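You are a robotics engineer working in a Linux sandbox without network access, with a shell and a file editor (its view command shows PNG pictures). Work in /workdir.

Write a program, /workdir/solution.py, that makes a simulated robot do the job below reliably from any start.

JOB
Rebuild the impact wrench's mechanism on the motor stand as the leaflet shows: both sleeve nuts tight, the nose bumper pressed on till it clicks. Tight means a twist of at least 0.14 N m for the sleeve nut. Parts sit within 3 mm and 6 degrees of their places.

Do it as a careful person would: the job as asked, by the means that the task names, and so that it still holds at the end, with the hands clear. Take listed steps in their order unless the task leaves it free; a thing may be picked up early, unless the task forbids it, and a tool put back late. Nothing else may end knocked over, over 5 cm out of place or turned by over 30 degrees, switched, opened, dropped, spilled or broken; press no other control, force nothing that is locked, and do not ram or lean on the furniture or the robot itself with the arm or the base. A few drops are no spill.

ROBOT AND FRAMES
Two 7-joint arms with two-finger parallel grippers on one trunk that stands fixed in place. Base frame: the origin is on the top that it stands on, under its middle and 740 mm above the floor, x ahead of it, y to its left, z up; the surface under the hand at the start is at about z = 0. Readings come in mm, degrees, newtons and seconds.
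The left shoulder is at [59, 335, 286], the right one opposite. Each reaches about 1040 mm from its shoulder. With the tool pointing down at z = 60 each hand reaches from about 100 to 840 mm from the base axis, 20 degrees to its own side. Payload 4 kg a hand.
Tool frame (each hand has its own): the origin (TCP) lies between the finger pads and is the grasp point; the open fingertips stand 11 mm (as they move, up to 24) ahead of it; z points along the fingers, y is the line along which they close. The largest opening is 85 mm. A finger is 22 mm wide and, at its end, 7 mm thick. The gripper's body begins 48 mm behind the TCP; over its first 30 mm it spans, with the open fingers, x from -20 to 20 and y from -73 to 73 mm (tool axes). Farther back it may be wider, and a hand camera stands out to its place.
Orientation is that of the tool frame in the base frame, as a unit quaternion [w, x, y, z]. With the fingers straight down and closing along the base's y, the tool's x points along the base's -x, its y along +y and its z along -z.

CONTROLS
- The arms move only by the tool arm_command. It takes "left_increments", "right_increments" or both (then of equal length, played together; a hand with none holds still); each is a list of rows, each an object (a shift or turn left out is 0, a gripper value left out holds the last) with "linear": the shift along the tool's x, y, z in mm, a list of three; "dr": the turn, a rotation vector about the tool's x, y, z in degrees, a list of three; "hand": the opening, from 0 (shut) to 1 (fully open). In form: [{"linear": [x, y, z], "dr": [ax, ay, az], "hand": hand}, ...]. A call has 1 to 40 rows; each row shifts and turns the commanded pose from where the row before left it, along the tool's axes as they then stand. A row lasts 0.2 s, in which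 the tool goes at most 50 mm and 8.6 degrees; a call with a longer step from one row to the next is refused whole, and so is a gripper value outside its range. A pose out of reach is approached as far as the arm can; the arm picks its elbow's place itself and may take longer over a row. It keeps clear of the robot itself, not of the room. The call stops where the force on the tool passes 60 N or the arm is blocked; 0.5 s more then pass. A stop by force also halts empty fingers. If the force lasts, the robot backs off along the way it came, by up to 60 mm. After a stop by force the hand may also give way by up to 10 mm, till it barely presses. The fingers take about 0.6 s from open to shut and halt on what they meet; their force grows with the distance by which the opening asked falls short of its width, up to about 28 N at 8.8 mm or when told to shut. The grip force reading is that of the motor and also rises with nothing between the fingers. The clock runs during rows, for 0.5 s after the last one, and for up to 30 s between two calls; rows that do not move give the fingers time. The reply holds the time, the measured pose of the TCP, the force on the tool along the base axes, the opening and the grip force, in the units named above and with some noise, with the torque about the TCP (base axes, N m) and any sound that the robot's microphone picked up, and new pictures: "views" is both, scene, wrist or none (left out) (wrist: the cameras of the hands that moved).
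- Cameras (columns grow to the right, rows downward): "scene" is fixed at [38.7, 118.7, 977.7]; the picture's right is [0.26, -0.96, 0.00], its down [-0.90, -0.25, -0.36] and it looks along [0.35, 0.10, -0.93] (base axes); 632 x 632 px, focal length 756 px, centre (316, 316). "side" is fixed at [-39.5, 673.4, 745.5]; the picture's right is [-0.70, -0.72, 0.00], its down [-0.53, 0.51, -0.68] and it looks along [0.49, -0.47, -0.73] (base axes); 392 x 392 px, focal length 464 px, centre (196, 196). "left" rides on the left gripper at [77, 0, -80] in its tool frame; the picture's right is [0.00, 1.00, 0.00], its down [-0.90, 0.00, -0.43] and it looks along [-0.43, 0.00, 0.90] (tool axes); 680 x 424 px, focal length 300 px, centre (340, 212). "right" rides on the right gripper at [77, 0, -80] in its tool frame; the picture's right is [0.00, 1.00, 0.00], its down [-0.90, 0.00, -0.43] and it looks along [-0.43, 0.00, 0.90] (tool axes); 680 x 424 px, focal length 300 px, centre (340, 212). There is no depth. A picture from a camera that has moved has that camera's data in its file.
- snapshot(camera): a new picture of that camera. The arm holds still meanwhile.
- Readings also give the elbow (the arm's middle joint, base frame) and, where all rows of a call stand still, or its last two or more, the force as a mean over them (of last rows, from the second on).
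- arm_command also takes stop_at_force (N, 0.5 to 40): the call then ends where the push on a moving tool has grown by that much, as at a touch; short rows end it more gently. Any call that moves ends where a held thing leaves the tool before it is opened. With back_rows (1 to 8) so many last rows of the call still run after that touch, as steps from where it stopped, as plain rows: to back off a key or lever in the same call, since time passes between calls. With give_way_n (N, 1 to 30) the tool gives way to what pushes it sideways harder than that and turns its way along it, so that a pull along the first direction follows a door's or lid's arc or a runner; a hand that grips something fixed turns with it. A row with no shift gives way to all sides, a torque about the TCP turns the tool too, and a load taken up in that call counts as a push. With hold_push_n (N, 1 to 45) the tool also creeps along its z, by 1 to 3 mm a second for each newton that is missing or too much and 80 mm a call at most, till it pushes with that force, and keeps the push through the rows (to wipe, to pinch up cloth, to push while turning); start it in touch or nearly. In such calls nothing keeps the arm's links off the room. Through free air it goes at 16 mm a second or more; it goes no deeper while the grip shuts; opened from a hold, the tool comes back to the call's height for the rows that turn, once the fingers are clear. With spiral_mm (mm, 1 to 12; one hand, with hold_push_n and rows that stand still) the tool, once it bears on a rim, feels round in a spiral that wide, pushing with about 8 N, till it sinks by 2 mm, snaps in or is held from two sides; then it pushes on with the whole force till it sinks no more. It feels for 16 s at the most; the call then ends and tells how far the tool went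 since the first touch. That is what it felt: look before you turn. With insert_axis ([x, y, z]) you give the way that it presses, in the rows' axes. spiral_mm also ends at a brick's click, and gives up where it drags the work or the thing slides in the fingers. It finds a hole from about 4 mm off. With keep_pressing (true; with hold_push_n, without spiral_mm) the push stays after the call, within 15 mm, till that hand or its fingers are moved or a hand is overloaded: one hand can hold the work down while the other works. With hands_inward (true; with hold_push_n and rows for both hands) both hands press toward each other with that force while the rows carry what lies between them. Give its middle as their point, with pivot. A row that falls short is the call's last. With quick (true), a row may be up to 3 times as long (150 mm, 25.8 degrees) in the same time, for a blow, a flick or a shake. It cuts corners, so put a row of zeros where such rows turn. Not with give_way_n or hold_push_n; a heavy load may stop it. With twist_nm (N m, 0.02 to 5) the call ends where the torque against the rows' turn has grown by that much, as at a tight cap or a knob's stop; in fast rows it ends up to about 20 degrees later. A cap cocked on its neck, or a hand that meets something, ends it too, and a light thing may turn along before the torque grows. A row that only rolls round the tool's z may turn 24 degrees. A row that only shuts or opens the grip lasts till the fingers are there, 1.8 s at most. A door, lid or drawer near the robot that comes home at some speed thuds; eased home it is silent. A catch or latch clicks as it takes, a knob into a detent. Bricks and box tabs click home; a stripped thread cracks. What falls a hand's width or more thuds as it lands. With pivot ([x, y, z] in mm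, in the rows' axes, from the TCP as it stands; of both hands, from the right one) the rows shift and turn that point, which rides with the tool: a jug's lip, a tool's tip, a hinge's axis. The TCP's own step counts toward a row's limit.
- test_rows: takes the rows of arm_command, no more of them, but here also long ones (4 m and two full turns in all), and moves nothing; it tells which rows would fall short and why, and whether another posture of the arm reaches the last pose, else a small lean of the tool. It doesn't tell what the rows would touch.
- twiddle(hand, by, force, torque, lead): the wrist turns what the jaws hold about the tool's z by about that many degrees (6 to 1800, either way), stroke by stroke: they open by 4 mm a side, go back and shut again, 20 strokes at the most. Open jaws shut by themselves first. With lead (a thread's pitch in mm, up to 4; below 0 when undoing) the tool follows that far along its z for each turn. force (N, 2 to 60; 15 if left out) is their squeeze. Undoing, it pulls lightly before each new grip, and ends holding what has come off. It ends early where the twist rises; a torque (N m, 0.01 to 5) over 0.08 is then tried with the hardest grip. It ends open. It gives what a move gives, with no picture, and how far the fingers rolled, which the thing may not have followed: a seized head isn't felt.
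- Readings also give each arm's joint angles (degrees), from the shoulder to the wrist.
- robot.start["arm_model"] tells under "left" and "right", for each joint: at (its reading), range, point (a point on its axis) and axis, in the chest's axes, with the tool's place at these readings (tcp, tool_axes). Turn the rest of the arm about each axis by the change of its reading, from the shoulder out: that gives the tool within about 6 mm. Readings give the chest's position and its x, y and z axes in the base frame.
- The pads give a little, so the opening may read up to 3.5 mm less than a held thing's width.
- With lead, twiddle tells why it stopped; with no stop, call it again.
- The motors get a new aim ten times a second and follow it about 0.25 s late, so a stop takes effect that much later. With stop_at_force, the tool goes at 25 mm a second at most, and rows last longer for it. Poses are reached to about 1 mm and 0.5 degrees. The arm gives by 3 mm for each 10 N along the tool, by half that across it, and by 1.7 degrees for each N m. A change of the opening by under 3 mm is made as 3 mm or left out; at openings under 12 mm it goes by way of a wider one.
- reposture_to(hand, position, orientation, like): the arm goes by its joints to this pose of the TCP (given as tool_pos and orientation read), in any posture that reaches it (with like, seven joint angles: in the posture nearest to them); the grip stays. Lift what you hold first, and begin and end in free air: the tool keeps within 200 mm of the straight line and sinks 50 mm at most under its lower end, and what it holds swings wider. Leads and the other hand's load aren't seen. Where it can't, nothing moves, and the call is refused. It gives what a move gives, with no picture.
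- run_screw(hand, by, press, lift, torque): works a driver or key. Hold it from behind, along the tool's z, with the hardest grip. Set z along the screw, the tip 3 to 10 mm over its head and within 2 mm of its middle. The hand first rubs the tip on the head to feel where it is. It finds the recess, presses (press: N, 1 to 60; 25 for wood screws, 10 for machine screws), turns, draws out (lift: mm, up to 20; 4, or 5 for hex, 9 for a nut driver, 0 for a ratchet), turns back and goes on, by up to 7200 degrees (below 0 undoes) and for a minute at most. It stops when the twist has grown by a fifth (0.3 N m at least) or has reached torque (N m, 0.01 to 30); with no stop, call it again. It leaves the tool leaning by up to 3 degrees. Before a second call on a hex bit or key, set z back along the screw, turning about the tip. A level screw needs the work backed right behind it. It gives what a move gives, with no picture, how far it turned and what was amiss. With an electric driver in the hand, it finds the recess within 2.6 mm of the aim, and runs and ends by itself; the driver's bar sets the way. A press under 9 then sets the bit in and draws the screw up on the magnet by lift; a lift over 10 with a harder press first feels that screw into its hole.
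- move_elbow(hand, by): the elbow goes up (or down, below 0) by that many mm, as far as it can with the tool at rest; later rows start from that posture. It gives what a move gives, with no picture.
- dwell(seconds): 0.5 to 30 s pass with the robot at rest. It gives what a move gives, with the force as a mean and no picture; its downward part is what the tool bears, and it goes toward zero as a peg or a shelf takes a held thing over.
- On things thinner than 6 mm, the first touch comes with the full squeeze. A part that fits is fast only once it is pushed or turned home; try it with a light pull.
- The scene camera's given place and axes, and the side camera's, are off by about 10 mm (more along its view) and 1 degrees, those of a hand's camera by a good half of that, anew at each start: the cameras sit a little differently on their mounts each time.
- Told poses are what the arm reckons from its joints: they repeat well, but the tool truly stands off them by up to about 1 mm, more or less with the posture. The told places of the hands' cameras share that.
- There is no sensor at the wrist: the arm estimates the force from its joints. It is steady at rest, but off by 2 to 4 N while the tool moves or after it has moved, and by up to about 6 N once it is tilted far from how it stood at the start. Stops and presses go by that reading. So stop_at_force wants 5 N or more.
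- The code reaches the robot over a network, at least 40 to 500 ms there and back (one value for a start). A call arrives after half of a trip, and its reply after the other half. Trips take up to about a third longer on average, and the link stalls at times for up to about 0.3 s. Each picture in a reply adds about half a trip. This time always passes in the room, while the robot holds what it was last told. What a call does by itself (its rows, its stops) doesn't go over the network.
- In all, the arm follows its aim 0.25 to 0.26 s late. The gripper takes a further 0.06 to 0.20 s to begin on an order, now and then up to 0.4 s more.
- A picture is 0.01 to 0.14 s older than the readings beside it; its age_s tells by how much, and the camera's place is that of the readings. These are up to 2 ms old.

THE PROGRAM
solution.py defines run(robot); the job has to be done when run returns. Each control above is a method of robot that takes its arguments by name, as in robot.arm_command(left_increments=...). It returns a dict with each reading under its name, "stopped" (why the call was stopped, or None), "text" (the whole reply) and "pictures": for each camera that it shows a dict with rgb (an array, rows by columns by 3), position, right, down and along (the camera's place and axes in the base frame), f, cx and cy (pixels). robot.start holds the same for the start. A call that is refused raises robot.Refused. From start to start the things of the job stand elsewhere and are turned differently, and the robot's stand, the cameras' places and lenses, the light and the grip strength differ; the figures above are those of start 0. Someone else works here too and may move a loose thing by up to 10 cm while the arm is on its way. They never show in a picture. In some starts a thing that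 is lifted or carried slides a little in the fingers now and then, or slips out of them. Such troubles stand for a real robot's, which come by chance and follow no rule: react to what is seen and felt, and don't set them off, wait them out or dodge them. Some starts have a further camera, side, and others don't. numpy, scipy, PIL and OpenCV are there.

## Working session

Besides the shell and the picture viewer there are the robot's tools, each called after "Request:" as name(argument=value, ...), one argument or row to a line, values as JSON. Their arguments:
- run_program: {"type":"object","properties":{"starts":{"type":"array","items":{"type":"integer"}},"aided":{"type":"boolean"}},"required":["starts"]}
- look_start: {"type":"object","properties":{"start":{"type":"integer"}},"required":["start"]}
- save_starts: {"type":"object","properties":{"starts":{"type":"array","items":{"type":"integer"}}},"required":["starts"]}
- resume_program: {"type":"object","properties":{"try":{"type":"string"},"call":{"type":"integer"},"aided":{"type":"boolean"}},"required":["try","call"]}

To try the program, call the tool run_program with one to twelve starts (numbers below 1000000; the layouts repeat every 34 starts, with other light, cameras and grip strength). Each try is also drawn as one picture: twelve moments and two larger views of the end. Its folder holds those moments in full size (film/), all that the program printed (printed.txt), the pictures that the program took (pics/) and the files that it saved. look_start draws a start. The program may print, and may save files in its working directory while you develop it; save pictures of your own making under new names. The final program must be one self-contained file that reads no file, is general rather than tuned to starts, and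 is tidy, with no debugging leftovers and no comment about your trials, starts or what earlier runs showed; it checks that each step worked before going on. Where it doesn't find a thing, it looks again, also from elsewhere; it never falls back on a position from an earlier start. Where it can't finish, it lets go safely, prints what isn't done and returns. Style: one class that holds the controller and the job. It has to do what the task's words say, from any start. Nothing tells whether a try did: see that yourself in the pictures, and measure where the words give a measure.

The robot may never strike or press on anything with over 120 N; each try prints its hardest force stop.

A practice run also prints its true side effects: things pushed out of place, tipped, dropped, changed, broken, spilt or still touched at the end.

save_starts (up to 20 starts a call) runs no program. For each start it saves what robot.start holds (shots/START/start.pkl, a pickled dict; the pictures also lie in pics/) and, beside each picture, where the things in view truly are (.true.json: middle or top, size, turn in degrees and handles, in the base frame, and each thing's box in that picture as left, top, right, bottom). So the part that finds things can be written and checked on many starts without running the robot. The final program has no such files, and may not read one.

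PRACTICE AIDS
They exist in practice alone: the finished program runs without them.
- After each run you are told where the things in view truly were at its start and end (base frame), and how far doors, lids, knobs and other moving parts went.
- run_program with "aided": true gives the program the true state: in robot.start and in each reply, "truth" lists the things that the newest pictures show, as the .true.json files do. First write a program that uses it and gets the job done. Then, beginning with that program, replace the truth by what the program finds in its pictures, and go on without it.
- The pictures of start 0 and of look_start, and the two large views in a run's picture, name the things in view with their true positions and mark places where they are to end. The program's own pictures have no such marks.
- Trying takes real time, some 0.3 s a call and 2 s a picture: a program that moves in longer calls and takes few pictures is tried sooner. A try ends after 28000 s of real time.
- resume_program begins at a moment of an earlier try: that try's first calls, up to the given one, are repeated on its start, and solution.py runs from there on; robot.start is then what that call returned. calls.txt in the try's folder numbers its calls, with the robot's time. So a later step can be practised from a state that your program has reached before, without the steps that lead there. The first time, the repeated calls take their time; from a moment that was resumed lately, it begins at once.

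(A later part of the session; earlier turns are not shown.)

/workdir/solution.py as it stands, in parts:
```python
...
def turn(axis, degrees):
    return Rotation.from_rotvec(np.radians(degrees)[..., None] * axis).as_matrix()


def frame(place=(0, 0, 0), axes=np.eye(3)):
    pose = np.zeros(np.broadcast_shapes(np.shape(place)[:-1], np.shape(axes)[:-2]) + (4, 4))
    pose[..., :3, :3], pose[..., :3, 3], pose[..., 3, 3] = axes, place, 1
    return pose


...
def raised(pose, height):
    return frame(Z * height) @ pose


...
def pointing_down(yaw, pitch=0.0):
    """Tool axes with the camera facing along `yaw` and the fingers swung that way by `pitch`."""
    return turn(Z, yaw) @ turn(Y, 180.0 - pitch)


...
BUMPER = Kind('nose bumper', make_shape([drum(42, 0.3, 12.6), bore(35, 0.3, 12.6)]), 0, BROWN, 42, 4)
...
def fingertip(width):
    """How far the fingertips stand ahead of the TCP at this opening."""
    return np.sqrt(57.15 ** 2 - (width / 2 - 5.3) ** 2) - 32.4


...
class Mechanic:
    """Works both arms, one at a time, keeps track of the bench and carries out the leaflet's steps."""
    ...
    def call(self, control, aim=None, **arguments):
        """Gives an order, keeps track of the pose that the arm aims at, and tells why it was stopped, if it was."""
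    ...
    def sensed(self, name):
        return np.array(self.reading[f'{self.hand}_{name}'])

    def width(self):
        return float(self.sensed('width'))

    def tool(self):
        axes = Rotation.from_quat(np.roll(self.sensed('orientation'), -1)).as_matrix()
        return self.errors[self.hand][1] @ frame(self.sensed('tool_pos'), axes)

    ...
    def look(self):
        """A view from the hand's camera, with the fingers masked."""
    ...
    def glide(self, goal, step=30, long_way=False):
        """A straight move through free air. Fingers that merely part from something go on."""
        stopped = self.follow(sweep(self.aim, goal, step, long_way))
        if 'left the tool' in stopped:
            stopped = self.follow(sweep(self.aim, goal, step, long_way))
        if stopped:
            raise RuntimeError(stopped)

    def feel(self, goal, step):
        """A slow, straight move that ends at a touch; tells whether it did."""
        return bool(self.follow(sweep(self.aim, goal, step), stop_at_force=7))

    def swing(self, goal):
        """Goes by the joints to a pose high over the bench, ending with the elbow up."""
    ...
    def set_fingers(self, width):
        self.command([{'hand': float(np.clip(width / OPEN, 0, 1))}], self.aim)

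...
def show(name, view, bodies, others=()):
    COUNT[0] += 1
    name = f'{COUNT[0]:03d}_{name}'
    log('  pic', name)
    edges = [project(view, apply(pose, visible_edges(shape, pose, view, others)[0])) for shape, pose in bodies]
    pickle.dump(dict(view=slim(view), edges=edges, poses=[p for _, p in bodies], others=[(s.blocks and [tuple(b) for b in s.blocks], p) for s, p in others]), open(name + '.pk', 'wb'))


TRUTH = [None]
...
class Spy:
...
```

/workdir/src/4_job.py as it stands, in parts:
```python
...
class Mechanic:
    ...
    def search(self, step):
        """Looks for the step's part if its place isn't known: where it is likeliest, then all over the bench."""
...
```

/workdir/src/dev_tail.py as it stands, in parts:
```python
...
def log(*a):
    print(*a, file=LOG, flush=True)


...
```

```bash
cd /workdir; ls runs | grep 017; ls runs/017_start15 runs/017_start14 2>/dev/null | head -20; tail -5 runs/017_start15/log.txt 2>/dev/null; grep -v '^   >' runs/017_start2/log.txt | grep -v '^travel\|  pic' | head -230
```

```text
017_start10
017_start14
017_start15
017_start2
017_start29
017_start9
runs/017_start14:
001_survey.pk
log.txt
pics
printed.txt
solution.py

runs/017_start15:
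001_survey.pk
log.txt
pics
printed.txt
solution.py
   > 101.0 l repostu 0  [380.  130.2 249.8] [ 0.   0.2 -0.2 -0.   0.  -0.1] F [-1.4, 0.6, -0.5] Tz 0.03 w 85.1 0.1 j [17, 6, 0, 115, -23, 52, 76]  
   > 103.6 l repostu 0  [330.1 290.2 240. ] [ 0.1  0.2  0.   0.  -0.1  0.2] F [-2.4, -0.2, -1.6] Tz -0.05 w 85.1 0.1 j [3, 1, 9, 121, -14, 61, 107]  
calibration 6553 0.4 [-0.62 -2.32 -1.78  1.74  0.51  4.6   0.28 -0.37  0.33] [-3.65  0.25  6.01 -2.36  6.61 -1.61 -0.27  0.37 -0.33]
board [365.64 164.7   -0.  ]
leaflet, cloth [array([166.,  -4.,   0.]), array([ -45., -500.,    0.])]

===== sun gear
calibration 7386 0.01 [-3.94 -2.35 -6.42 -5.41 -5.61  6.96 -0.28  0.05  0.16] [ -1.65   0.04  10.78   2.66 -10.78   0.74   0.29  -0.08  -0.18]
board [366.23 -37.31  -0.  ]
leaflet, cloth [array([166.,  -4.,   0.]), array([ -50., -500.,    0.])]
found nose bumper [282.  -86.9  18.3] 0 1.28
found spring seat [241.3 132.   18.4] 0 1.27
found ring gear [487.3  -1.   18. ] 0 1.25
found motor stand [381.1 -36.8  55.5] 0 1.24
found bronze bushing [ 155.1 -198.3    5.5] 0 1.22
found cam shaft [334.2 202.   43. ] 0 1.19
found hammer spring [ 489.5 -117.9   22.4] 0 1.17
found planet gear [296.1  23.   18. ] 0 1.14
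found sleeve nut [ 358.1 -177.    55. ] 0 1.09
found planet gear [305.3 301.   18. ] 0 1.07
found planet gear [260.3 184.1  18. ] 0 1.06
found sun gear [131.9 151.7   6. ] 0 1.01
found impact hammer [341.4 121.2  26.5] 0 0.98
found hammer case [ 466.  -229.9   60.1] 0 0.93
found anvil [ 298.9 -382.9   36.5] 0 0.81
found sleeve nut [ 357.9 -246.    55. ] 0 0.79
plan sun gear left False pitch 20 pick 20 w 11 23 merit 12.3
sight sun gear [ 0.29 -0.51 -0.01  0.   -0.   -0.01] 0.88 0.87
in hand [ 0.03  0.03  0.01  0.    0.24 -0.05] 0.19
  true [-0.4  1.8  0. ] tilt 2 0 yaw -12.0
in hand [-0.66 -0.03 -0.57  0.    0.82  0.02] 0.49
  slid? [ 2.16  0.03 -2.09 -0.03 10.78  0.18] 0.3 False
  true [-1.2  0.4 -0.1] tilt 2 1 yaw 69.0
plan sun gear left True pitch 0 pick 0 w 11.6 23.6 merit 9.2
sight sun gear [-1.05 -0.17 -0.   -0.    0.   -0.03] 0.78 0.78
in hand [ 0.54 -0.01  0.    0.   -0.    0.01] 0.11
  true [-1.5  1.8  0. ] tilt 0 0 yaw 77.0
placing -10 2.2
in hand [ 0.49 -0.16  0.    0.    0.    0.  ] 0.23
  slid? [-0.02  0.13  3.54 -0.   -0.16 -0.05] 0.37 True
  true [ 1.9 -2.7  3.5] tilt 0 0 yaw -103.0
stand [ 0.39  0.07 -0.   -0.   -0.    0.04] 0.57
in hand [ 0.15  0.26  0.    0.   -0.   -0.04] 0.45
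  slid? [ 0.03  0.16  0.37  0.    0.23 -0.05] 0.37 False
  true [ 1.6 -2.6  4.3] tilt 1 0 yaw -103.0
stand [-0.19  0.14 -0.   -0.   -0.    0.  ] 0.53
down at 7.3
spiral -3.5 stopped in row 3 (left hand): it sank and bears again, or is held from two sides; the commanded pose is now the measured one
on stand [(-0.4, 0.99), (9.4, 0.32), (16.7, 0.08)]

===== planet gear
plan planet gear left True pitch 0 pick 0 w 15.7 27.7 merit 8.1
sight planet gear [ 0.01  0.    0.    0.   -0.   -0.14] 0.6 0.6
in hand [-0.35  0.02 -0.    0.   -0.    0.  ] 0.26
  true [-0.5  0.   0. ] tilt 0 0 yaw -131.0
placing -90 3.8
in hand [-0.07 -0.16  0.    0.   -0.   -0.  ] 0.37
  slid? [-0.85 -0.05 -0.34 -0.   -5.25 -0.03] 0.39 False
  true [ 1.1 -0.5  0.1] tilt 0 0 yaw 51.0
stand [-0.2   0.08 -0.   -0.    0.   -0.14] 0.52
in hand [ 0.2  -0.04  0.    0.    0.   -0.02] 0.42
  slid? [ 0.77  0.03 -0.11  0.01  4.5  -0.05] 0.38 False
  true [ 0.7 -0.5  0.4] tilt 0 0 yaw 51.0
stand [-0.05  0.06 -0.   -0.    0.   -0.03] 0.5
down at 16.3
spiral -0.1 stopped in row 3 (left hand): it sank and bears again, or is held from two sides; the commanded pose is now the measured one
on stand [(-0.1, 0.79), (16.4, 0.34)]

===== planet gear
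plan planet gear left False pitch 10 pick 10 w 14.9 26.9 merit 13.9
sight planet gear [-0.04  0.18 -0.    0.   -0.    0.12] 0.94 0.94
in hand [-1.08  0.06 -0.2  -0.01  0.79  0.03] 0.35
  true [ 0.7 -0.9  0.6] tilt 1 1 yaw -148.0
in hand [-0.05 -0.01  0.04 -0.    0.18  0.04] 0.49
  slid? [ 0.16 -0.01  0.12 -0.01  2.11  0.23] 0.46 False
  true [ 0.9 -0.7  0.8] tilt 1 0 yaw 172.0
plan planet gear left True pitch 0 pick 0 w 15.7 27.7 merit 8.0
sight planet gear [ 0.18 -2.44  0.01  0.    0.    0.13] 0.79 0.77
in hand [ 1.07  0.05  0.    0.   -0.    0.01] 0.23
  true [ 0.2  0.4 -0. ] tilt 0 0 yaw 173.0
placing -100 4.2
in hand [-0.11 -0.1   0.   -0.    0.   -0.02] 0.44
  slid? [-0.09 -0.06  0.07 -0.    0.32 -0.01] 0.44 False
  true [ 0.  -0.6  0.1] tilt 1 0 yaw 23.0
stand [ 0.64 -0.12 -0.   -0.   -0.    0.15] 0.56
in hand [ 0.01  0.02  0.   -0.    0.   -0.04] 0.48
  slid? [-0.01  0.01  0.12 -0.    0.22 -0.02] 0.48 False
  true [ 0.  -0.6  0.1] tilt 1 0 yaw 23.0
stand [-0.27 -0.13 -0.   -0.   -0.   -0.07] 0.51
down at 17.2
spiral 9.2 stopped in row 3 (left hand): it sank and bears again, or is held from two sides; the commanded pose is now the measured one
spiral -0.5 stopped in row 3 (left hand): it sank and bears again, or is held from two sides; the commanded pose is now the measured one
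on stand [(-0.3, 0.87), (16.3, 0.2)]

===== planet gear
plan planet gear left False pitch 10 pick 10 w 14.9 26.9 merit 13.9
sight planet gear [-0.43  0.22 -0.   -0.   -0.   -0.25] 0.92 0.89
in hand [-0.64 -0.03 -0.26 -0.    0.5  -0.  ] 0.39
  true [ 0.7 -0.3 -0.3] tilt 0 1 yaw 18.0
in hand [-0.15  0.02 -0.04 -0.   -0.07  0.  ] 0.42
  slid? [ 0.08  0.   -0.02 -0.    2.11  0.16] 0.43 False
  true [ 0.7 -0.5 -0.2] tilt 1 0 yaw 40.0
plan planet gear left True pitch 0 pick 0 w 15.7 27.7 merit 7.5
sight planet gear [ 0.73 -0.75 -0.    0.   -0.   -0.14] 0.89 0.88
in hand [ 0.68 -0.    0.    0.    0.   -0.  ] 0.26
  true [-0.4  0.2  0. ] tilt 0 0 yaw 40.0
placing 60 3.9
in hand [-0.16  0.1  -0.    0.    0.    0.05] 0.29
  slid? [-0.51 -0.03  0.42 -0.   -1.99  0.03] 0.29 False
  true [-0.2  0.1  0.2] tilt 0 0 yaw -10.0
stand [-0.22  0.   -0.    0.   -0.   -0.  ] 0.58
in hand [ 0.22  0.07  0.   -0.   -0.    0.01] 0.29
  slid? [ 1.06 -0.02  0.08  0.    5.52 -0.02] 0.29 False
  true [0.4 0.5 0.6] tilt 0 0 yaw -10.0
stand [-0.11  0.   -0.    0.   -0.   -0.01] 0.58
down at -0.3
on stand [(-0.2, 0.64), (16.4, 0.05)]

===== ring gear
plan ring gear left True pitch 0 pick 0 w 54.5 66.5 merit 8.8
sight ring gear [ 0.11  0.19 -0.    0.   -0.   -0.1 ] 0.83 0.83
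in hand [-0.75 -0.16  0.    0.   -0.    0.04] 0.17
  true [ 0.1 -0.8  0. ] tilt 0 0 yaw 175.0
placing 145 4.5
in hand [ 0.21  0.14 -0.   -0.   -0.    0.01] 0.34
  slid? [ 0.04  0.08  0.13 -0.   -0.37 -0.01] 0.34 False
  true [ 0.3 -0.3  0. ] tilt 0 0 yaw -130.0
stand [ 0.5  -0.19 -0.   -0.   -0.    0.03] 0.56
in hand [-0.62  0.07 -0.   -0.    0.    0.04] 0.21
  slid? [-0.48  0.   -0.51  0.   -1.84  0.03] 0.3 True
  true [-0.5 -0.1 -0.9] tilt 0 2 yaw -130.0
stand [-0.07  0.24 -0.    0.   -0.    0.08] 0.55
down at 0.6
on stand [(-0.7, 0.89), (10.8, 0.5), (16.5, 0.35)]

===== cam shaft
plan cam shaft left True pitch 0 pick 0 w 13.6 25.6 merit 21.1
sight cam shaft [ 0.06 -0.16 -0.01  0.   -0.    0.94] 0.86 0.86
in hand [-0.61  0.16  0.   -0.01 -0.    0.11] 0.4
  true [ 0.4 -0.4  0. ] tilt 0 0 yaw 150.0
placing 120 12.4
in hand [ 0.04  0.08  0.   -0.   -0.   -0.02] 0.45
  slid? [-0.19  0.05  0.33 -0.01 -0.47 -0.02] 0.46 False
  true [-0.2 -0.3  0.7] tilt 0 0 yaw 150.0
stand [-0.18 -0.46 -0.   -0.   -0.   -0.01] 0.54
in hand [ 0.03 -0.09  0.   -0.01 -0.    0.32] 0.43
  slid? [-0.17 -0.06  0.2  -0.01 -0.48  0.2 ] 0.43 False
  true [-0.1  0.2 -0.5] tilt 0 0 yaw 150.0
stand [ 0.11  0.04 -0.   -0.   -0.   -0.02] 0.52
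down at 3.0
spiral 0.5 stopped in row 3 (left hand): it sank and bears again, or is held from two sides; the commanded pose is now the measured one
on stand [(-0.6, 0.82), (4.5, 0.63)]

===== spring seat
plan spring seat left True pitch 0 pick 0 w 20 32 merit 8.3
sight spring seat [-0.43 -0.02  0.01  0.   -0.    0.27] 0.91 0.91
!!! the fingers closed on something else 
found spring seat [262.6  75.3  18.5] 0 1.12
plan spring seat left True pitch 0 pick 0 w 20 32 merit 8.8
sight spring seat [ 0.04  0.28  0.01 -0.    0.    0.07] 1.19 1.19
in hand [-0.1  -0.14 -0.    0.   -0.   -0.05] 0.26
  true [0.7 0.  0.5] tilt 0 0 yaw -135.0
placing -20 1.6
in hand [ 0.13 -0.13 -0.    0.   -0.   -0.04] 0.3
  slid? [ 0.67  0.02 -1.03  0.   -1.08 -0.08] 0.42 True
  true [-0.7  0.2 -1. ] tilt 0 1 yaw 115.0
stand [ 0.17 -0.17 -0.   -0.   -0.    0.02] 0.63
in hand [-0.04 -0.01 -0.   -0.   -0.   -0.06] 0.45
  slid? [ 0.48  0.03 -0.65 -0.   -0.03 -0.04] 0.51 False
  true [-0.6  0.2 -1.4] tilt 1 0 yaw 114.0
stand [-0.07  0.27 -0.   -0.   -0.   -0.03] 0.65
down at 0.8
on stand [(-0.4, 0.82), (47.4, -0.03), (54.4, -0.14)]

===== hammer spring
plan hammer spring right True pitch 0 pick 0 w 31.3 43.3 merit 9.7
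sight hammer spring [-0.55  0.25  0.    0.    0.   -0.13] 0.95 0.96
in hand [-0.62  0.12 -0.    0.   -0.   -0.03] 0.19
  true [0.6 0.3 0.6] tilt 0 0 yaw -41.0
placing 70 5.9
in hand [-0.07  0.01 -0.    0.   -0.    0.03] 0.19
  slid? [-1.44  0.01  0.61  0.   -4.37  0.02] 0.32 True
  true [-0.2 -0.5  0.6] tilt 0 4 yaw -61.0
stand [-0.49  0.1  -0.   -0.   -0.   -0.03] 0.68
in hand [ 0.04  0.12  0.    0.   -0.   -0.05] 0.36
  slid? [-2.73  0.04  3.68  0.01 -8.2   0.19] 0.22 False
  true [0.2 0.1 1.4] tilt 4 0 yaw -61.0
stand [ 0.14  0.44  0.   -0.   -0.    0.01] 0.68
down at 0.2
on stand [(-0.0, 0.67), (7.7, 0.58), (51.0, -0.15)]

===== impact hammer
plan impact hammer left True pitch 0 pick 0 w 46 58 merit 18.0
sight impact hammer [-0.6   0.94  0.01  0.    0.    2.08] 0.79 0.87
in hand [ 0.57 -0.13 -0.   -0.    0.   -0.32] 0.25
  true [-0.3 -0.4 -0.5] tilt 0 0 yaw 73.0
placing 0 9.3
!!! it slipped out of the fingers 
found impact hammer [340.4 120.   26.4] 0 0.9
plan impact hammer left True pitch 0 pick 0 w 46 58 merit 18.0
sight impact hammer [-0.32  0.81  0.02  0.    0.   -0.2 ] 0.86 0.87
in hand [ 0.4  -0.09 -0.   -0.   -0.   -1.6 ] 0.24
  true [-0.1 -0.3 -0.4] tilt 0 0 yaw 78.0
!!! it slipped out of the fingers 
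found impact hammer [340.2 120.2  26.4] 0 0.86
plan impact hammer left True pitch 0 pick 0 w 46 58 merit 18.0
sight impact hammer [-0.19  0.84  0.01  0.    0.    0.02] 0.89 0.91
in hand [ 0.26 -0.12 -0.   -0.   -0.   -0.53] 0.26
  true [-0.1 -0.3 -0.4] tilt 0 0 yaw 78.0
placing 0 10.0
in hand [ 0.02  0.03 -0.    0.   -0.   -0.58] 0.22
  slid? [ 0.47  0.03 -0.5  -0.    0.24 -0.33] 0.27 False
  true [-0.3  0.2  0.6] tilt 0 0 yaw -90.0
stand [ 0.34 -0.54 -0.   -0.    0.   -0.05] 0.7
in hand [ 0.04  0.09 -0.   -0.    0.   -0.17] 0.23
  slid? [ 0.47  0.06 -0.43 -0.    0.29  0.04] 0.27 False
  true [ 0.1  0.1 -0.4] tilt 0 0 yaw -91.0
stand [-0.25 -0.02 -0.   -0.    0.   -0.05] 0.66
down at 0.5
on stand [(-0.5, 0.64), (21.7, 0.2), (28.8, 0.13)]

===== anvil
plan anvil right False pitch 10 pick 10 w 18 30 merit 14.5
sight anvil [ 0.08  0.35 -0.01 -0.    0.   -0.33] 0.64 0.64
in hand [-0.05  0.21  0.47  0.01 -0.35 -0.12] 0.25
  true [0.  0.5 1. ] tilt 0 0 yaw -128.0
in hand [-0.1  -0.02 -0.    0.01 -0.07  0.02] 0.25
  slid? [-0.13 -0.02  0.06  0.01  0.03 -0.01] 0.25 False
  true [0.4 0.6 0.4] tilt 0 0 yaw -160.0
plan anvil right True pitch 0 pick 0 w 18 30 merit 19.8
sight anvil [ 0.12 -0.27 -0.    0.   -0.    0.52] 0.78 0.78
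in hand [ 0.01  0.19  0.    0.   -0.   -0.41] 0.22
  true [0.3 0.5 0.5] tilt 0 0 yaw -160.0
placing 180 10.3
in hand [ 0.36  0.03  0.    0.   -0.    0.3 ] 0.25
```

```bash
cd /workdir && awk '/===== nose bumper/{f=1} f' runs/017_start2/log.txt | head -40 | cut -c1-220; echo; awk '/===== nose bumper/{f=1} f' runs/017_start9/log.txt | grep -v '^   >' | head -40 | cut -c1-220; cat runs/017_start14/printed.txt runs/017_start15/printed.txt; tail -3 runs/017_start14/log.txt | cut -c1-200
```

```text
===== nose bumper
plan nose bumper right True pitch 0 pick 0 w 42 54 merit 7.4
   > 1337.1 r arm_com 1  [381.5 -84.9 236.8] [-0.3 -0.4 -0.2  0.   0.   0. ] F [-1.1, 2.5, -0.5] Tz -0.04 w 53.7 0.1 j [73, 21, 50, 101, -19, 66, -81]  
travel [282.03 -86.87  98.3 ] 237 True
   > 1343.4 r arm_com 27  [281.6 -86.3 237.2] [-0.4  0.6  0.2  0.   0.1  0.1] F [-1.1, 2.2, 0.5] Tz 0.09 w 53.7 0.0 j [57, 8, 11, 112, -2, 60, 105]  
   > 1345.8 r arm_com 7  [282.2 -86.6  98.1] [ 0.2  0.3 -0.2 -0.1  0.1 -0. ] F [-0.2, 2.4, 2.3] Tz 0.08 w 53.7 0.0 j [55, 23, 10, 125, -7, 33, 110]  
sight nose bumper [ 0.41 -0.11  0.02 -0.   -0.    0.15] 0.84 0.84
  pic 123_sight
   > 1348.1 r arm_com 3  [282.3 -87.1  60.2] [-0.2 -0.1 -0.1  0.   0.1 -0.2] F [1.0, 2.3, 2.4] Tz 0.01 w 53.7 0.2 j [53, 28, 7, 127, -8, 25, 112]  
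   > 1350.6 r arm_com 8 {'stop_at_force': 7} [282.8 -86.7  38.8] [ 0.3  0.3  0.5  0.   0.1 -0.2] F [-1.6, 2.5, 2.5] Tz -0.04 w 53.7 0.1 j [52, 32, 6, 128, -9, 21, 112]  
   > 1352.1 r arm_com 1  [282.8 -86.6  39.2] [ 0.3  0.4  0.9  0.   0.1 -0.2] F [0.5, 1.6, 1.9] Tz 0.0 w 36.3 1.2 j [52, 32, 6, 128, -9, 21, 112]  
in hand [-0.06  0.05  0.    0.    0.    0.02] 0.14
  true [-0.8  0.5  0.7] tilt 0 0 yaw 128.0
  pic 124_hand
   > 1354.3 r arm_com 3  [282.2 -87.2  58.3] [-0.3 -0.3 -0.1  0.   0.1 -0.2] F [-0.6, 0.8, -1.8] Tz -0.06 w 36.9 2.5 j [52, 28, 7, 128, -8, 24, 111]  
placing 40 4.8
travel [381.12 -36.49 250.43] 250 False
   > 1356.7 r arm_com 7  [282.3 -86.9 251.4] [-0.2  0.1  1.   0.1 -0.1 -0.1] F [0.3, 1.1, -1.8] Tz -0.15 w 35.7 0.0 j [57, 6, 10, 111, -1, 63, 105]  
   > 1359.0 r arm_com 7  [381.4 -36.3 250.6] [ 0.3  0.2  0.2 -0.2  0.2 -0.2] F [-2.1, 1.3, 0.0] Tz -0.16 w 35.7 0.1 j [57, 21, 21, 93, -8, 68, 65]  
in hand [0.22 0.04 0.   0.   0.   0.01] 0.06
  slid? [ 0.12 -0.    0.35  0.    0.43  0.01] 0.07 False
  true [ -99.4  -49.9 -210.7] tilt 0 0 yaw 128.0
  pic 125_hand
stand [ 0.31 -0.48 -0.    0.   -0.    0.03] 0.75
  pic 126_stand
travel [381.43 -37.21 233.43] 250 False
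   > 1360.8 r arm_com 1  [381.3 -37.3 250.6] [-0.1 -0.1  0.2 -0.1  0.1 -0.1] F [-0.8, 1.0, 0.9] Tz -0.11 w 35.7 0.1 j [57, 20, 21, 93, -8, 68, 65]  
   > 1362.0 r arm_com 1  [381.2 -37.1 233.3] [-0.2  0.1 -0.1 -0.2  0.1 -0.1] F [-1.0, 2.3, 2.8] Tz -0.04 w 35.7 0.1 j [57, 22, 20, 95, -8, 65, 66]  
in hand [-0.01  0.01 -0.   -0.   -0.    0.01] 0.07
  slid? [ -4.12   0.06   7.3   -0.02 -23.81  -0.11] 0.09 False
  true [ -99.2  -49.1 -193.4] tilt 0 0 yaw 128.0
  pic 127_hand
stand [-0.15 -0.14 -0.    0.   -0.   -0.04] 0.74
  pic 128_stand
travel [381.27 -37.35 232.43] 233 False
   > 1363.9 r arm_com 1  [381.3 -37.  233.8] [ 0.   0.4  0.4 -0.1  0.1 -0. ] F [-1.6, 1.9, 1.9] Tz -0.06 w 35.7 0.0 j [57, 22, 20, 95, -8, 65, 66]  
   > 1365.0 r arm_com 1  [381.5 -36.8 232.7] [ 0.2  0.6  0.3 -0.1  0.1 -0. ] F [-0.9, 2.1, 1.8] Tz 0.02 w 35.7 0.0 j [57, 22, 20, 95, -8, 65, 66]  
   > 1369.9 r arm_com 20 {'stop_at_force': 7} [381.7 -37.1 192.5] [ 0.4  0.3  0.1 -0.1  0.1 -0. ] F [-0.1, 2.6, 1.2] Tz 0.07 w 35.7 0.1 j [56, 24, 19, 99, -9, 58, 66]  
down at -2.9
   > 1371.2 r arm_com 1  [381.6 -37.2 192.5] [ 0.3  0.2  0.1 -0.2 -0.3 -0. ] F [-0.6, 2.4, 0.5] Tz 0.12 w 48.9 0.0 j [56, 24, 19, 100, -9, 58, 66]  

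===== nose bumper
plan nose bumper right False pitch 10 pick 10 w 42 54 merit 13.6
travel [ 135.13 -100.87   87.53] 238 False
sight nose bumper [-0.09  0.31  0.01 -0.    0.    0.2 ] 0.67 0.68
  pic 121_sight
in hand [ 0.31  0.07  0.04 -0.   -0.02 -0.04] 0.1
  true [ 0.1 -0.8  0.9] tilt 0 0 yaw 119.0
  pic 122_hand
travel [ 323.06 -199.39   60.4 ] 100 False
in hand [-0.03  0.01  0.04 -0.   -0.79  0.01] 0.16
  slid? [ 1.51 -0.    0.98 -0.01  6.06  0.21] 0.2 False
  true [ 0.  -0.4 -2.4] tilt 0 1 yaw 99.0
  pic 123_hand
plan nose bumper right True pitch 0 pick 0 w 42 54 merit 7.9
travel [ 320.   -200.     98.25] 138 False
sight nose bumper [-0.92 -0.18  0.01 -0.   -0.    0.03] 0.98 0.99
  pic 124_sight
in hand [ 0.2  -0.01  0.    0.    0.   -0.02] 0.15
  true [ 1.6 -0.2  0.8] tilt 0 0 yaw 99.0
  pic 125_hand
placing 45 4.8
travel [380.44 -35.37 250.34] 250 False
in hand [-0.12 -0.02 -0.    0.    0.    0.03] 0.11
  slid? [-0.46  0.01  4.99  0.   -3.2   0.03] 0.13 False
  true [ -60.4 -165.6 -210. ] tilt 0 0 yaw 98.0
  pic 126_hand
stand [ 0.87 -0.26 -0.    0.   -0.    0.15] 0.66
  pic 127_stand
travel [381.31 -35.51 233.34] 250 False
in hand [ 0.33  0.07  0.    0.   -0.    0.03] 0.11
  slid? [ -4.85   0.02   6.45  -0.06 -30.27  -0.25] 0.14 False
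  true [ -62.1 -165.6 -193.4] tilt 0 0 yaw 98.0
  pic 128_hand
stand [ 0.17 -0.19 -0.    0.   -0.   -0.09] 0.69
  pic 129_stand
travel [381.43 -36.05 232.33] 233 False
down at -3.5
on stand [(-0.4, 0.49), (1.4, 0.41), (10.5, 0.34), (30.6, 0.16)]
  pic 130_sits
travel [381.46 -36.15 227.12] 237 False
calibration 6079 -0.42 [-0.2  -0.81  3.2   7.88  0.83 10.68 -0.18  0.1   0.26] [ 0.25 -1.66 -4.01  2.93  6.1   5.95  0.21 -0.11 -0.26]
board [366.37 164.1   -0.01]
leaflet, cloth [array([166.,  -6.,   0.]), array([ -50.  , -500.  ,    0.01])]
```

```bash
cd /workdir && awk '/===== anvil/{f=1} f' runs/017_start29/log.txt | grep -v '^   >' | head -60 | cut -c1-200; echo; awk '/===== anvil/{f=1} f' runs/017_start10/log.txt | grep -v 'repostu' | head -70 | cut -c1-200
```

```text
===== anvil
plan anvil right False pitch 130 pick 34 w 18 30 merit -2.7
travel [ 206.46 -296.21   80.59] 380 False
sight anvil [-0.49  0.26  0.23 -3.83 -2.86  1.85] 0.64 0.6
  pic 085_sight
in hand [-0.07  0.08  0.17 -0.   -0.36  0.26] 0.22
  true [ 0.4 -0.1  0.1] tilt 96 96 yaw 158.0
  pic 086_hand
travel [ 351.55 -244.26   63.72] 84 False
in hand [ 0.04 -0.02  0.1  -0.    0.05 -0.12] 0.43
  slid? [-0.26 -0.04  0.58 -0.    0.01 -0.18] 0.44 False
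  true [ 0.7 -0.2 -0. ] tilt 94 94 yaw 158.0
  pic 087_hand
plan anvil right False pitch 100 pick 6 w 18 30 merit 5.3
travel [ 346.02 -241.99  102.79] 103 False
sight anvil [-0.06 -0.47  0.62 -1.53 -2.08 -0.71] 0.74 0.74
  pic 088_sight
in hand [-0.39 -0.25  0.35  0.   -0.07  0.65] 0.35
  true [0.5 0.6 1.4] tilt 95 97 yaw 177.0
  pic 089_hand
travel [ 339.8  -239.99   64.07] 64 False
in hand [-0.01 -0.03  0.01 -0.   -0.14  0.03] 0.42
  slid? [-0.17 -0.04  0.11 -0.   -0.35  0.09] 0.42 False
  true [0.2 0.2 1.1] tilt 92 94 yaw -146.0
  pic 090_hand
plan anvil right False pitch 100 pick 6 w 18 30 merit 5.3
travel [ 345.93 -242.25  102.79] 103 True
sight anvil [-1.1   1.29  0.85 -1.7  -1.92  1.45] 0.81 0.82
  pic 091_sight
in hand [ 0.03  0.06  0.46  0.   -0.22 -0.15] 0.29
  true [1.2 0.7 1.1] tilt 95 96 yaw 180.0
  pic 092_hand
travel [ 339.93 -239.89   63.02] 63 False
in hand [ 0.02 -0.2   0.03  0.    0.03 -0.36] 0.37
  slid? [-0.21 -0.15  0.35  0.   -0.05 -0.31] 0.38 False
  true [0.7 0.2 0.3] tilt 92 94 yaw -109.0
  pic 093_hand
plan anvil right False pitch 100 pick 6 w 18 30 merit 5.3
travel [ 346.1  -238.21  102.79] 103 False
sight anvil [ 0.76 -1.18  0.96  7.49 -0.66  0.06] 0.68 0.66
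  pic 094_sight
plan anvil right False pitch 100 pick 5 w 18 30 merit 5.0
travel [ 340.29 -234.69  102.23] 103 False
sight anvil [ 0.06 -0.18 -0.38  0.95  0.51  0.12] 0.71 0.71
  pic 095_sight
in hand [-0.1   0.07  0.05 -0.   -0.2   0.37] 0.42
  true [0.4 0.3 1. ] tilt 96 97 yaw -99.0
  pic 096_hand
travel [ 339.81 -240.16   63.07] 63 False
in hand [-0.    0.   -0.01 -0.    0.04  0.01] 0.46
  slid? [ 0.   -0.   -0.01 -0.    0.02 -0.01] 0.46 False
  true [0.7 0.3 0.3] tilt 93 94 yaw -86.0
  pic 097_hand
!!! it will not stand for a grip from above 
plan anvil right False pitch 100 pick 6 w 18 30 merit 5.4
travel [ 346.14 -238.44  102.83] 133 False
sight anvil [-0.75  1.96  0.96 -7.81 -4.52 -1.27] 0.63 0.63
  pic 098_sight
plan anvil right False pitch 100 pick 5 w 18 30 merit 5.0
travel [ 343.72 -242.35  102.54] 103 False

===== anvil
travel [ 310.28 -429.81  175.53] None False
   > 406.3 l arm_com 5  [ 380.2 -134.9  328.9] [-0.7  0.4 -1.1  0.   0.   0. ] F [0.4, 0.0, 0.5] Tz -0.21 w 53.6 0.1 j [63, 37, 17, 51, -10, 94, -130]  
!!! it found no way there; nothing moved 
   > 469.9 r arm_com 1  [ 354.9 -320.5  300.2] [-0.1 -0.5  0.2 -0.1 -0.1 -0.1] F [-1.1, -0.3, 0.0] Tz -0.06 w 85.1 0.1 j [-7, 1, 4, 108, -12, 74, 109]  
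found bronze bushing [ 150.9 -173.9    5.5] 0 1.26
found sleeve nut [ 357.8 -346.    55. ] 0 1.18
found sleeve nut [ 357.9 -275.8   55. ] 0 1.12
found nose bumper [ 211.  -313.9   12.2] 20 1.01
found hammer case [ 449.7 -282.8   60. ] 0 0.98
found anvil [ 315.5 -527.9    9.4] 97 0.54
   > 552.3 l arm_com 1  [354.8 320.3 300. ] [-0.2  0.3 -0.   0.2 -0.2 -0.1] F [0.5, 1.1, -1.0] Tz -0.25 w 53.6 0.0 j [-6, 1, 4, 108, -12, 74, 109]  
!!! neither hand can get at it 
travel [ 332.   -381.53  175.53] None False
!!! it found no way there; nothing moved 
   > 605.6 r arm_com 1  [ 354.9 -320.2  300.7] [-0.1 -0.2  0.7 -0.1 -0.2 -0. ] F [0.1, -1.0, -0.8] Tz -0.17 w 85.1 0.1 j [-7, 1, 3, 108, -12, 74, 109]  
found bronze bushing [ 150.7 -174.1    5.5] 0 1.25
found sleeve nut [ 357.6 -346.1   55. ] 0 1.16
found sleeve nut [ 357.9 -276.    55. ] 0 1.11
found nose bumper [ 210.7 -314.1   12.1] 20 1.02
found hammer case [ 449.5 -282.8   60. ] 0 0.98
  not anvil [ 315.4 -527.8    9.5] 97 0.43
  not anvil [ 230.4 -634.6   24.5] 0 0.36
  not anvil [ 437.7 -659.9   24.5] 0 0.34
  not anvil [ 259.6 -591.4   24.5] 0 0.29
  not anvil [ 328.1 -540.     9.6] 94 0.28
  not anvil [ 229.9 -618.3   24.5] 0 0.28
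  not anvil [ 223.  -628.3   24.5] 0 0.28
  not anvil [ 320.9 -552.8    9.8] 90 0.26
  not anvil [ 254.3 -621.3    9.8] 95 0.24
travel [ 331.87 -381.49  175.53] 270 True
   > 693.5 l arm_com 25  [ 330.9 -380.9  270.4] [-0.9  0.6 -0.1  0.1 -0.1  0.1] F [-1.3, 1.7, -1.3] Tz -0.03 w 53.6 0.1 j [71, 57, 24, 26, -30, 82, -151]  
   > 695.3 l arm_com 5  [ 331.1 -380.6  175.9] [-0.7  0.9  0.3 -0.2 -0.  -0.2] F [-0.7, 0.9, -0.7] Tz -0.07 w 53.6 0.0 j [73, 57, 22, 43, -30, 65, -144]  
  not anvil [ 257.1 -625.7   24.5] 0 0.41
  not anvil [ 247.  -660.5   10. ] 93 0.4
  not anvil [ 417.1 -642.8    9.4] 94 0.3
  not anvil [ 264.1 -640.2    9.9] 94 0.28
  not anvil [ 255.4 -655.2    9.8] 93 0.27
  not anvil [ 395.  -653.6    9.9] 92 0.27
  not anvil [ 266.3 -652.4    9.4] 94 0.25
  not anvil [ 406.9 -636.1    9.6] 94 0.24
  not anvil [ 389.2 -646.3    9.7] 93 0.22
  not anvil [ 402.1 -612.9   10. ] 96 0.21
  not anvil [ 408.9 -656.9   10. ] 95 0.21
   > 699.7 l arm_com 5  [ 331.3 -381.1  300.4] [-0.5  0.3  0.4 -0.  -0.2 -0.1] F [0.2, 1.6, -0.7] Tz -0.15 w 53.6 0.1 j [69, 59, 23, 15, -29, 89, -154]  
   > 762.0 r arm_com 1  [ 319.9 -264.8  300.4] [-0.1  0.3  0.4  0.  -0.2 -0.1] F [0.0, -1.2, -0.2] Tz -0.19 w 85.1 0.0 j [8, -5, 7, 114, -12, 72, 98]  
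found sleeve nut [ 357.8 -346.    55. ] 0 1.32
found bronze bushing [ 150.8 -174.1    5.5] 0 1.31
found sleeve nut [ 357.8 -276.2   55. ] 0 1.2
found nose bumper [ 211.6 -313.7   13.7] 20 1.02
found hammer case [ 449.6 -282.7   60. ] 0 0.99
  not anvil [ 315.5 -526.4   10.8] 97 0.29
  not anvil [ 264.9 -588.2   24.5] 0 0.26
  not anvil [ 388.3 -593.1    9.6] 93 0.25
  not anvil [ 318.8 -553.3    9.7] 94 0.23
  not anvil [ 326.7 -539.3    9.7] 94 0.23
travel [ 331.62 -379.85  175.53] 280 True
   > 850.5 l arm_com 25  [ 331.8 -378.8  279.6] [ 0.2  1.  -0.9  0.1  0.   0.1] F [-0.6, 1.2, -1.1] Tz -0.3 w 53.6 0.0 j [68, 57, 14, 23, -21, 83, -153]  
   > 852.5 l arm_com 6  [ 330.8 -379.2  175.8] [-0.8  0.6  0.2 -0.1  0.  -0.3] F [-1.0, 1.7, 0.3] Tz -0.12 w 53.6 0.0 j [70, 57, 13, 43, -22, 64, -147]  
  not anvil [ 246.1 -660.3    9.8] 94 0.36
  not anvil [ 257.5 -625.4   24.5] 0 0.36
  not anvil [ 406.5 -636.4    9.4] 95 0.3
  not anvil [ 264.5 -638.6   10. ] 95 0.27
  not anvil [ 266.7 -655.     9.6] 92 0.26
  not anvil [ 254.9 -657.8    9.9] 94 0.26
  not anvil [ 391.4 -618.3    9.8] 94 0.23
  not anvil [ 281.5 -654.5    9.6] 93 0.21
Traceback (most recent call last):
  File "solution.py", line 1437, in carry_out
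    self.search(step)
```

```bash
cd /workdir && cat > dev/slides.py <<'E'
import sys,re,glob
for d in sys.argv[1:]:
  for f in sorted(glob.glob(f'/workdir/runs/{d}*/log.txt')):
    L=open(f).read().split('\n'); part=''
    for i,l in enumerate(L):
        if l.startswith('====='): part=l[6:]
        if l.startswith('  slid?') and L[i+1].startswith('  true'):
            v=[float(x) for x in re.search(r'\[(.*)\]',L[i+1])[1].split()]; t=re.search(r'tilt (\S+) (\S+)',L[i+1]); a,b=float(t[1]),float(t[2])
            if abs(v[2])<100 and ('True' in l or abs(v[2])>2 or min(abs(a-b),abs(180-a-b))>2.5):
                print(f.split('/')[-2][4:],part[-7:],L[i-1].split()[-1],re.sub(' +',' ',l[8:]),re.sub(' +',' ',L[i+1][:L[i+1].index('yaw')]),L[i+2][6:9])
E
python3 dev/slides.py 017; grep -B7 -A8 '!!! it is not seen' runs/017_start29/log.txt | cut -c1-170; dmesg 2>/dev/null | tail -5; free -m
```

```text
start2 un gear 0.23 [-0.02 0.13 3.54 -0. -0.16 -0.05] 0.37 True  true [ 1.9 -2.7 3.5] tilt 0 0  007
start2 un gear 0.45 [ 0.03 0.16 0.37 0. 0.23 -0.05] 0.37 False  true [ 1.6 -2.6 4.3] tilt 1 0  009
start2 ng gear 0.21 [-0.48 0. -0.51 0. -1.84 0.03] 0.3 True  true [-0.5 -0.1 -0.9] tilt 0 2  043
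start2 ng seat 0.3 [ 0.67 0.02 -1.03 0. -1.08 -0.08] 0.42 True  true [-0.7 0.2 -1. ] tilt 0 1  057
start2  spring 0.19 [-1.44 0.01 0.61 0. -4.37 0.02] 0.32 True  true [-0.2 -0.5 0.6] tilt 0 4  064
start2  spring 0.36 [-2.73 0.04 3.68 0.01 -8.2 0.19] 0.22 False  true [0.2 0.1 1.4] tilt 4 0  066
start2 anvil 0.25 [-0.79 0.02 1.81 0.01 -2. 0.29] 0.39 True  true [-1.4 0.6 -0.8] tilt 0 2  087
start2 bushing 0.29 [-0.3 0. 0.28 0. -2.56 0.03] 0.4 True  true [ 0.9 -0.3 0.5] tilt 0 3  099
start29 un gear 0.13 [ 4.02 0.08 -3.65 0.13 29.98 -0.47] 0.2 True  true [-0.2 -1. -3.6] tilt 0 30  004
start29 et gear 0.15 [ 1. 0.02 0.09 -0. 6.33 -0. ] 0.22 True  true [0.3 0.4 0.1] tilt 0 6  039
start29 et gear 0.3 [-0.46 -0.03 0.04 0. -3.11 0.01] 0.27 False  true [0.3 0.4 0.4] tilt 6 0  041
start29 ng gear 0.16 [-0.31 0.03 -0.25 -0. -2.56 -0.04] 0.25 True  true [-0.3 -0.6 -0.6] tilt 0 3  049
start29 ng gear 0.21 [ 0.14 0.04 0.1 -0. -0.08 -0.02] 0.2 False  true [ 0.1 -0.4 -0.3] tilt 3 0  051
start29 ng seat 0.32 [-0.35 -0. -0.43 -0. -2.32 -0. ] 0.44 True  true [-0.5 -0.1 -0.6] tilt 0 3  066
start9  spring 0.29 [-1.59 0.01 0.93 0.02 -4.56 0.22] 0.39 True  true [0.7 0.4 1.7] tilt 0 5  071
start9  spring 0.37 [-0.31 -0.03 0.05 0.01 -2.22 0.2 ] 0.32 False  true [ 0.2 -0.2 2.2] tilt 5 0  073
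start9  bumper 0.16 [ 1.51 -0. 0.98 -0.01 6.06 0.21] 0.2 False  true [ 0. -0.4 -2.4] tilt 0 1  123
   > 323.7 l arm_com 1  [278.1  72.6 135.9] [ 0.1 -0.2  0.2 -0.1  0.2 -0.1] F [0.5, 0.4, 0.4] Tz 0.01 w 15.1 32.9 j [48, 19, -2, 121, 0, 40, 166]  
   > 326.9 l arm_com 12 {'stop_at_force': 7} [278.4  72.6 110.7] [ 0.4 -0.2  3.  -0.2 -0.1  0. ] F [3.3, -0.6, 5.5] Tz 0.17 w 15.1 33.1 j [44, 22, -7, 123, 4, 35, 162]  
down at -0.0
   > 329.0 l arm_com 1  [278.5  72.6 110.7] [ 0.5 -0.1  2.7 -0.1  0.2 -0.1] F [1.4, -1.1, 0.7] Tz 0.19 w 22.4 0.0 j [44, 22, -7, 123, 4, 35, 162]  
   > 330.9 l arm_com 5  [277.8  72.7 153.3] [-0.3  0.  -0.  -0.1  0.  -0.1] F [1.5, -0.4, -1.3] Tz 0.0 w 22.4 0.0 j [42, 17, -9, 120, 3, 44, 163]  
on stand [(-0.3, 0.28), (15.8, 0.16)]
  pic 028_sits
!!! it is not seen in its place 
   > 333.2 l arm_com 5  [278.   73.1 198.6] [-0.2  0.4  0.3 -0.1  0.  -0.1] F [-0.4, -0.4, 0.3] Tz -0.04 w 22.4 0.1 j [41, 12, -10, 115, 2, 53, 164]  
travel [243.16  72.72 236.66] 237 False
   > 334.4 l arm_com 2  [277.8  72.9 237.3] [-0.4  0.2  0.6 -0.2  0.1 -0.1] F [-0.7, 1.3, -1.1] Tz 0.05 w 22.4 0.1 j [41, 9, -10, 111, 2, 60, 165]  
   > 336.3 l arm_com 5  [243.1  72.7 237. ] [-0.1 -0.   0.3  0.  -0.1 -0.1] F [-0.7, 1.1, 0.2] Tz 0.0 w 22.4 0.0 j [46, 6, -9, 114, 1, 60, 124]  
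travel [278.01  37.87 236.66] 237 False
   > 340.1 l arm_com 12  [278.4  37.6 236.1] [ 0.4 -0.3 -0.6 -0.   0.2  0. ] F [0.7, 1.1, 1.0] Tz 0.03 w 22.4 0.0 j [56, 12, 4, 107, -1, 61, 38]  
travel [312.86  72.72 236.66] 237 False
   > 343.8 l arm_com 12  [312.6  72.8 236.4] [-0.3  0.1 -0.3 -0.2 -0.2 -0.1] F [0.2, -0.2, -0.4] Tz 0.06 w 22.4 0.1 j [62, 12, 20, 108, -5, 61, -40]  
               total        used        free      shared  buff/cache   available
Mem:            3984         317        3739          13         103        3667
Swap:              0           0           0
```

```bash
cd /workdir && python3 dev/sh.py 017_start2/ 123_sight 124_hand 125_hand 129_sits -c 4 -n -p 1.8 2>&1 || python3 dev/sh.py 017_start2 123_sight 124_hand 125_hand 129_sits -c 4 -n -p 1.8; ls -d runs/017_start2*
```

```text
Traceback (most recent call last):
  File "/workdir/dev/sh.py", line 18, in <module>
    h=max(i.shape[0] for i in ims);w=max(i.shape[1] for i in ims); c=min(a.c,len(ims))
ValueError: max() iterable argument is empty
runs/017_start2
runs/017_start29
```

View /workdir/pics/m.png

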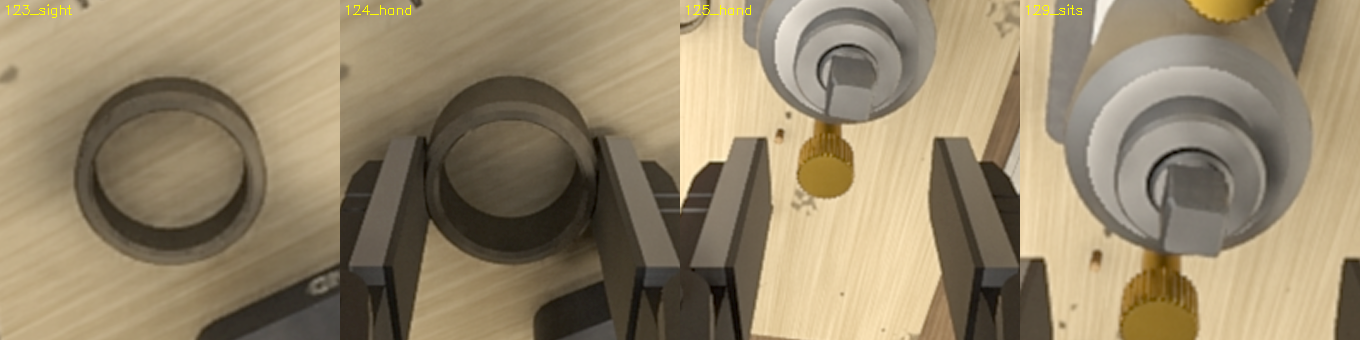

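```bash
cd /workdir && cat > dev/bump_test.py <<'E'


def run(robot):
    j = Mechanic(Spy(robot))
    T = robot.start['truth']
    get = lambda T, n: [t for t in T if n in t['name']]
    j.hand = 'right'; j.aim = j.tool()
    c = np.array(get(T, 'bumper')[0]['centre'], float)
    for w in (36, 33.5, 31, 27, 20):
        goal = frame(c + [0, 0, -6.4 + 4 + fingertip(42)], pointing_down(0))
        j.swing(raised(goal, 150)); j.set_fingers(54); j.glide(raised(goal, 20)); j.feel(goal, 3)
        j.set_fingers(w); out = [(j.width(), float(j.sensed('gripper_force')))]
        j.glide(raised(goal, 20), 8); out.append((j.width(), float(j.sensed('gripper_force'))))
        j.glide(raised(goal, 210), 30); out.append((j.width(), float(j.sensed('gripper_force'))))
        j.glide(frame([40, 60, 0]) @ raised(goal, 210) @ frame(axes=turn(Z, 40)), 35); out.append((j.width(), float(j.sensed('gripper_force'))))
        j.call('dwell', j.aim, seconds=15); out.append((j.width(), float(j.sensed('gripper_force'))))
        j.glide(raised(goal, 210), 35)
        v = j.look(); show('hand', v, [(BUMPER.shape, j.tool() @ inverse(goal) @ frame(c - [0, 0, 6.4]))])
        t = get(TRUTH[0], 'bumper')
        print(w, out, t and (np.array(t[0]['centre']) - c - [0, 0, 210], t[0]['tilt']))
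        j.glide(raised(goal, 5)); j.set_fingers(54); j.glide(raised(goal, 60)); j.look()
        c = np.array(get(TRUTH[0], 'bumper')[0]['centre'], float)
E
cat solution.py dev/bump_test.py > /tmp/s.py && cp /tmp/s.py solution.py; grep -n "^---\|bumper" all.txt | awk '/---/{s=$2} /bumper/{print s,$4,$5,$6}' | tr '\n' ';'
```

```text
0 [305.0, -7.0, 19.0];1 [196.0, -300.0, 17.0];2 [282.0, -86.0, 19.0];3 [279.0, -85.0, 19.0];4 [166.0, 51.0, 7.0];5 [148.0, 12.0, 7.0];6 [123.0, -166.0, 7.0];7 [301.0, 34.0, 19.0];8 [122.0, -194.0, 7.0];9 [123.0, -108.0, 7.0];10 [212.0, -314.0, 13.0];11 [168.0, -131.0, 7.0];12 [262.0, 20.0, 19.0];13 [309.0, -402.0, 16.0];14 [353.0, -135.0, 19.0];15 [129.0, 86.0, 7.0];16 [160.0, -146.0, 13.0];17 [344.0, -255.0, 15.0];18 [161.0, 57.0, 7.0];19 [181.0, -64.0, 7.0];20 [241.0, -43.0, 19.0];21 [221.0, -473.0, 16.0];22 [210.0, 117.0, 13.0];23 [220.0, -350.0, 16.0];24 [68.0, -106.0, 7.0];25 [340.0, -256.0, 19.0];26 [116.0, -42.0, 7.0];27 [326.0, -462.0, 19.0];28 [151.0, 127.0, 7.0];29 [137.0, 16.0, 7.0];30 [270.0, -114.0, 19.0];31 [152.0, -64.0, 7.0];32 [360.0, -292.0, 19.0];33 [354.0, -322.0, 19.0];
```

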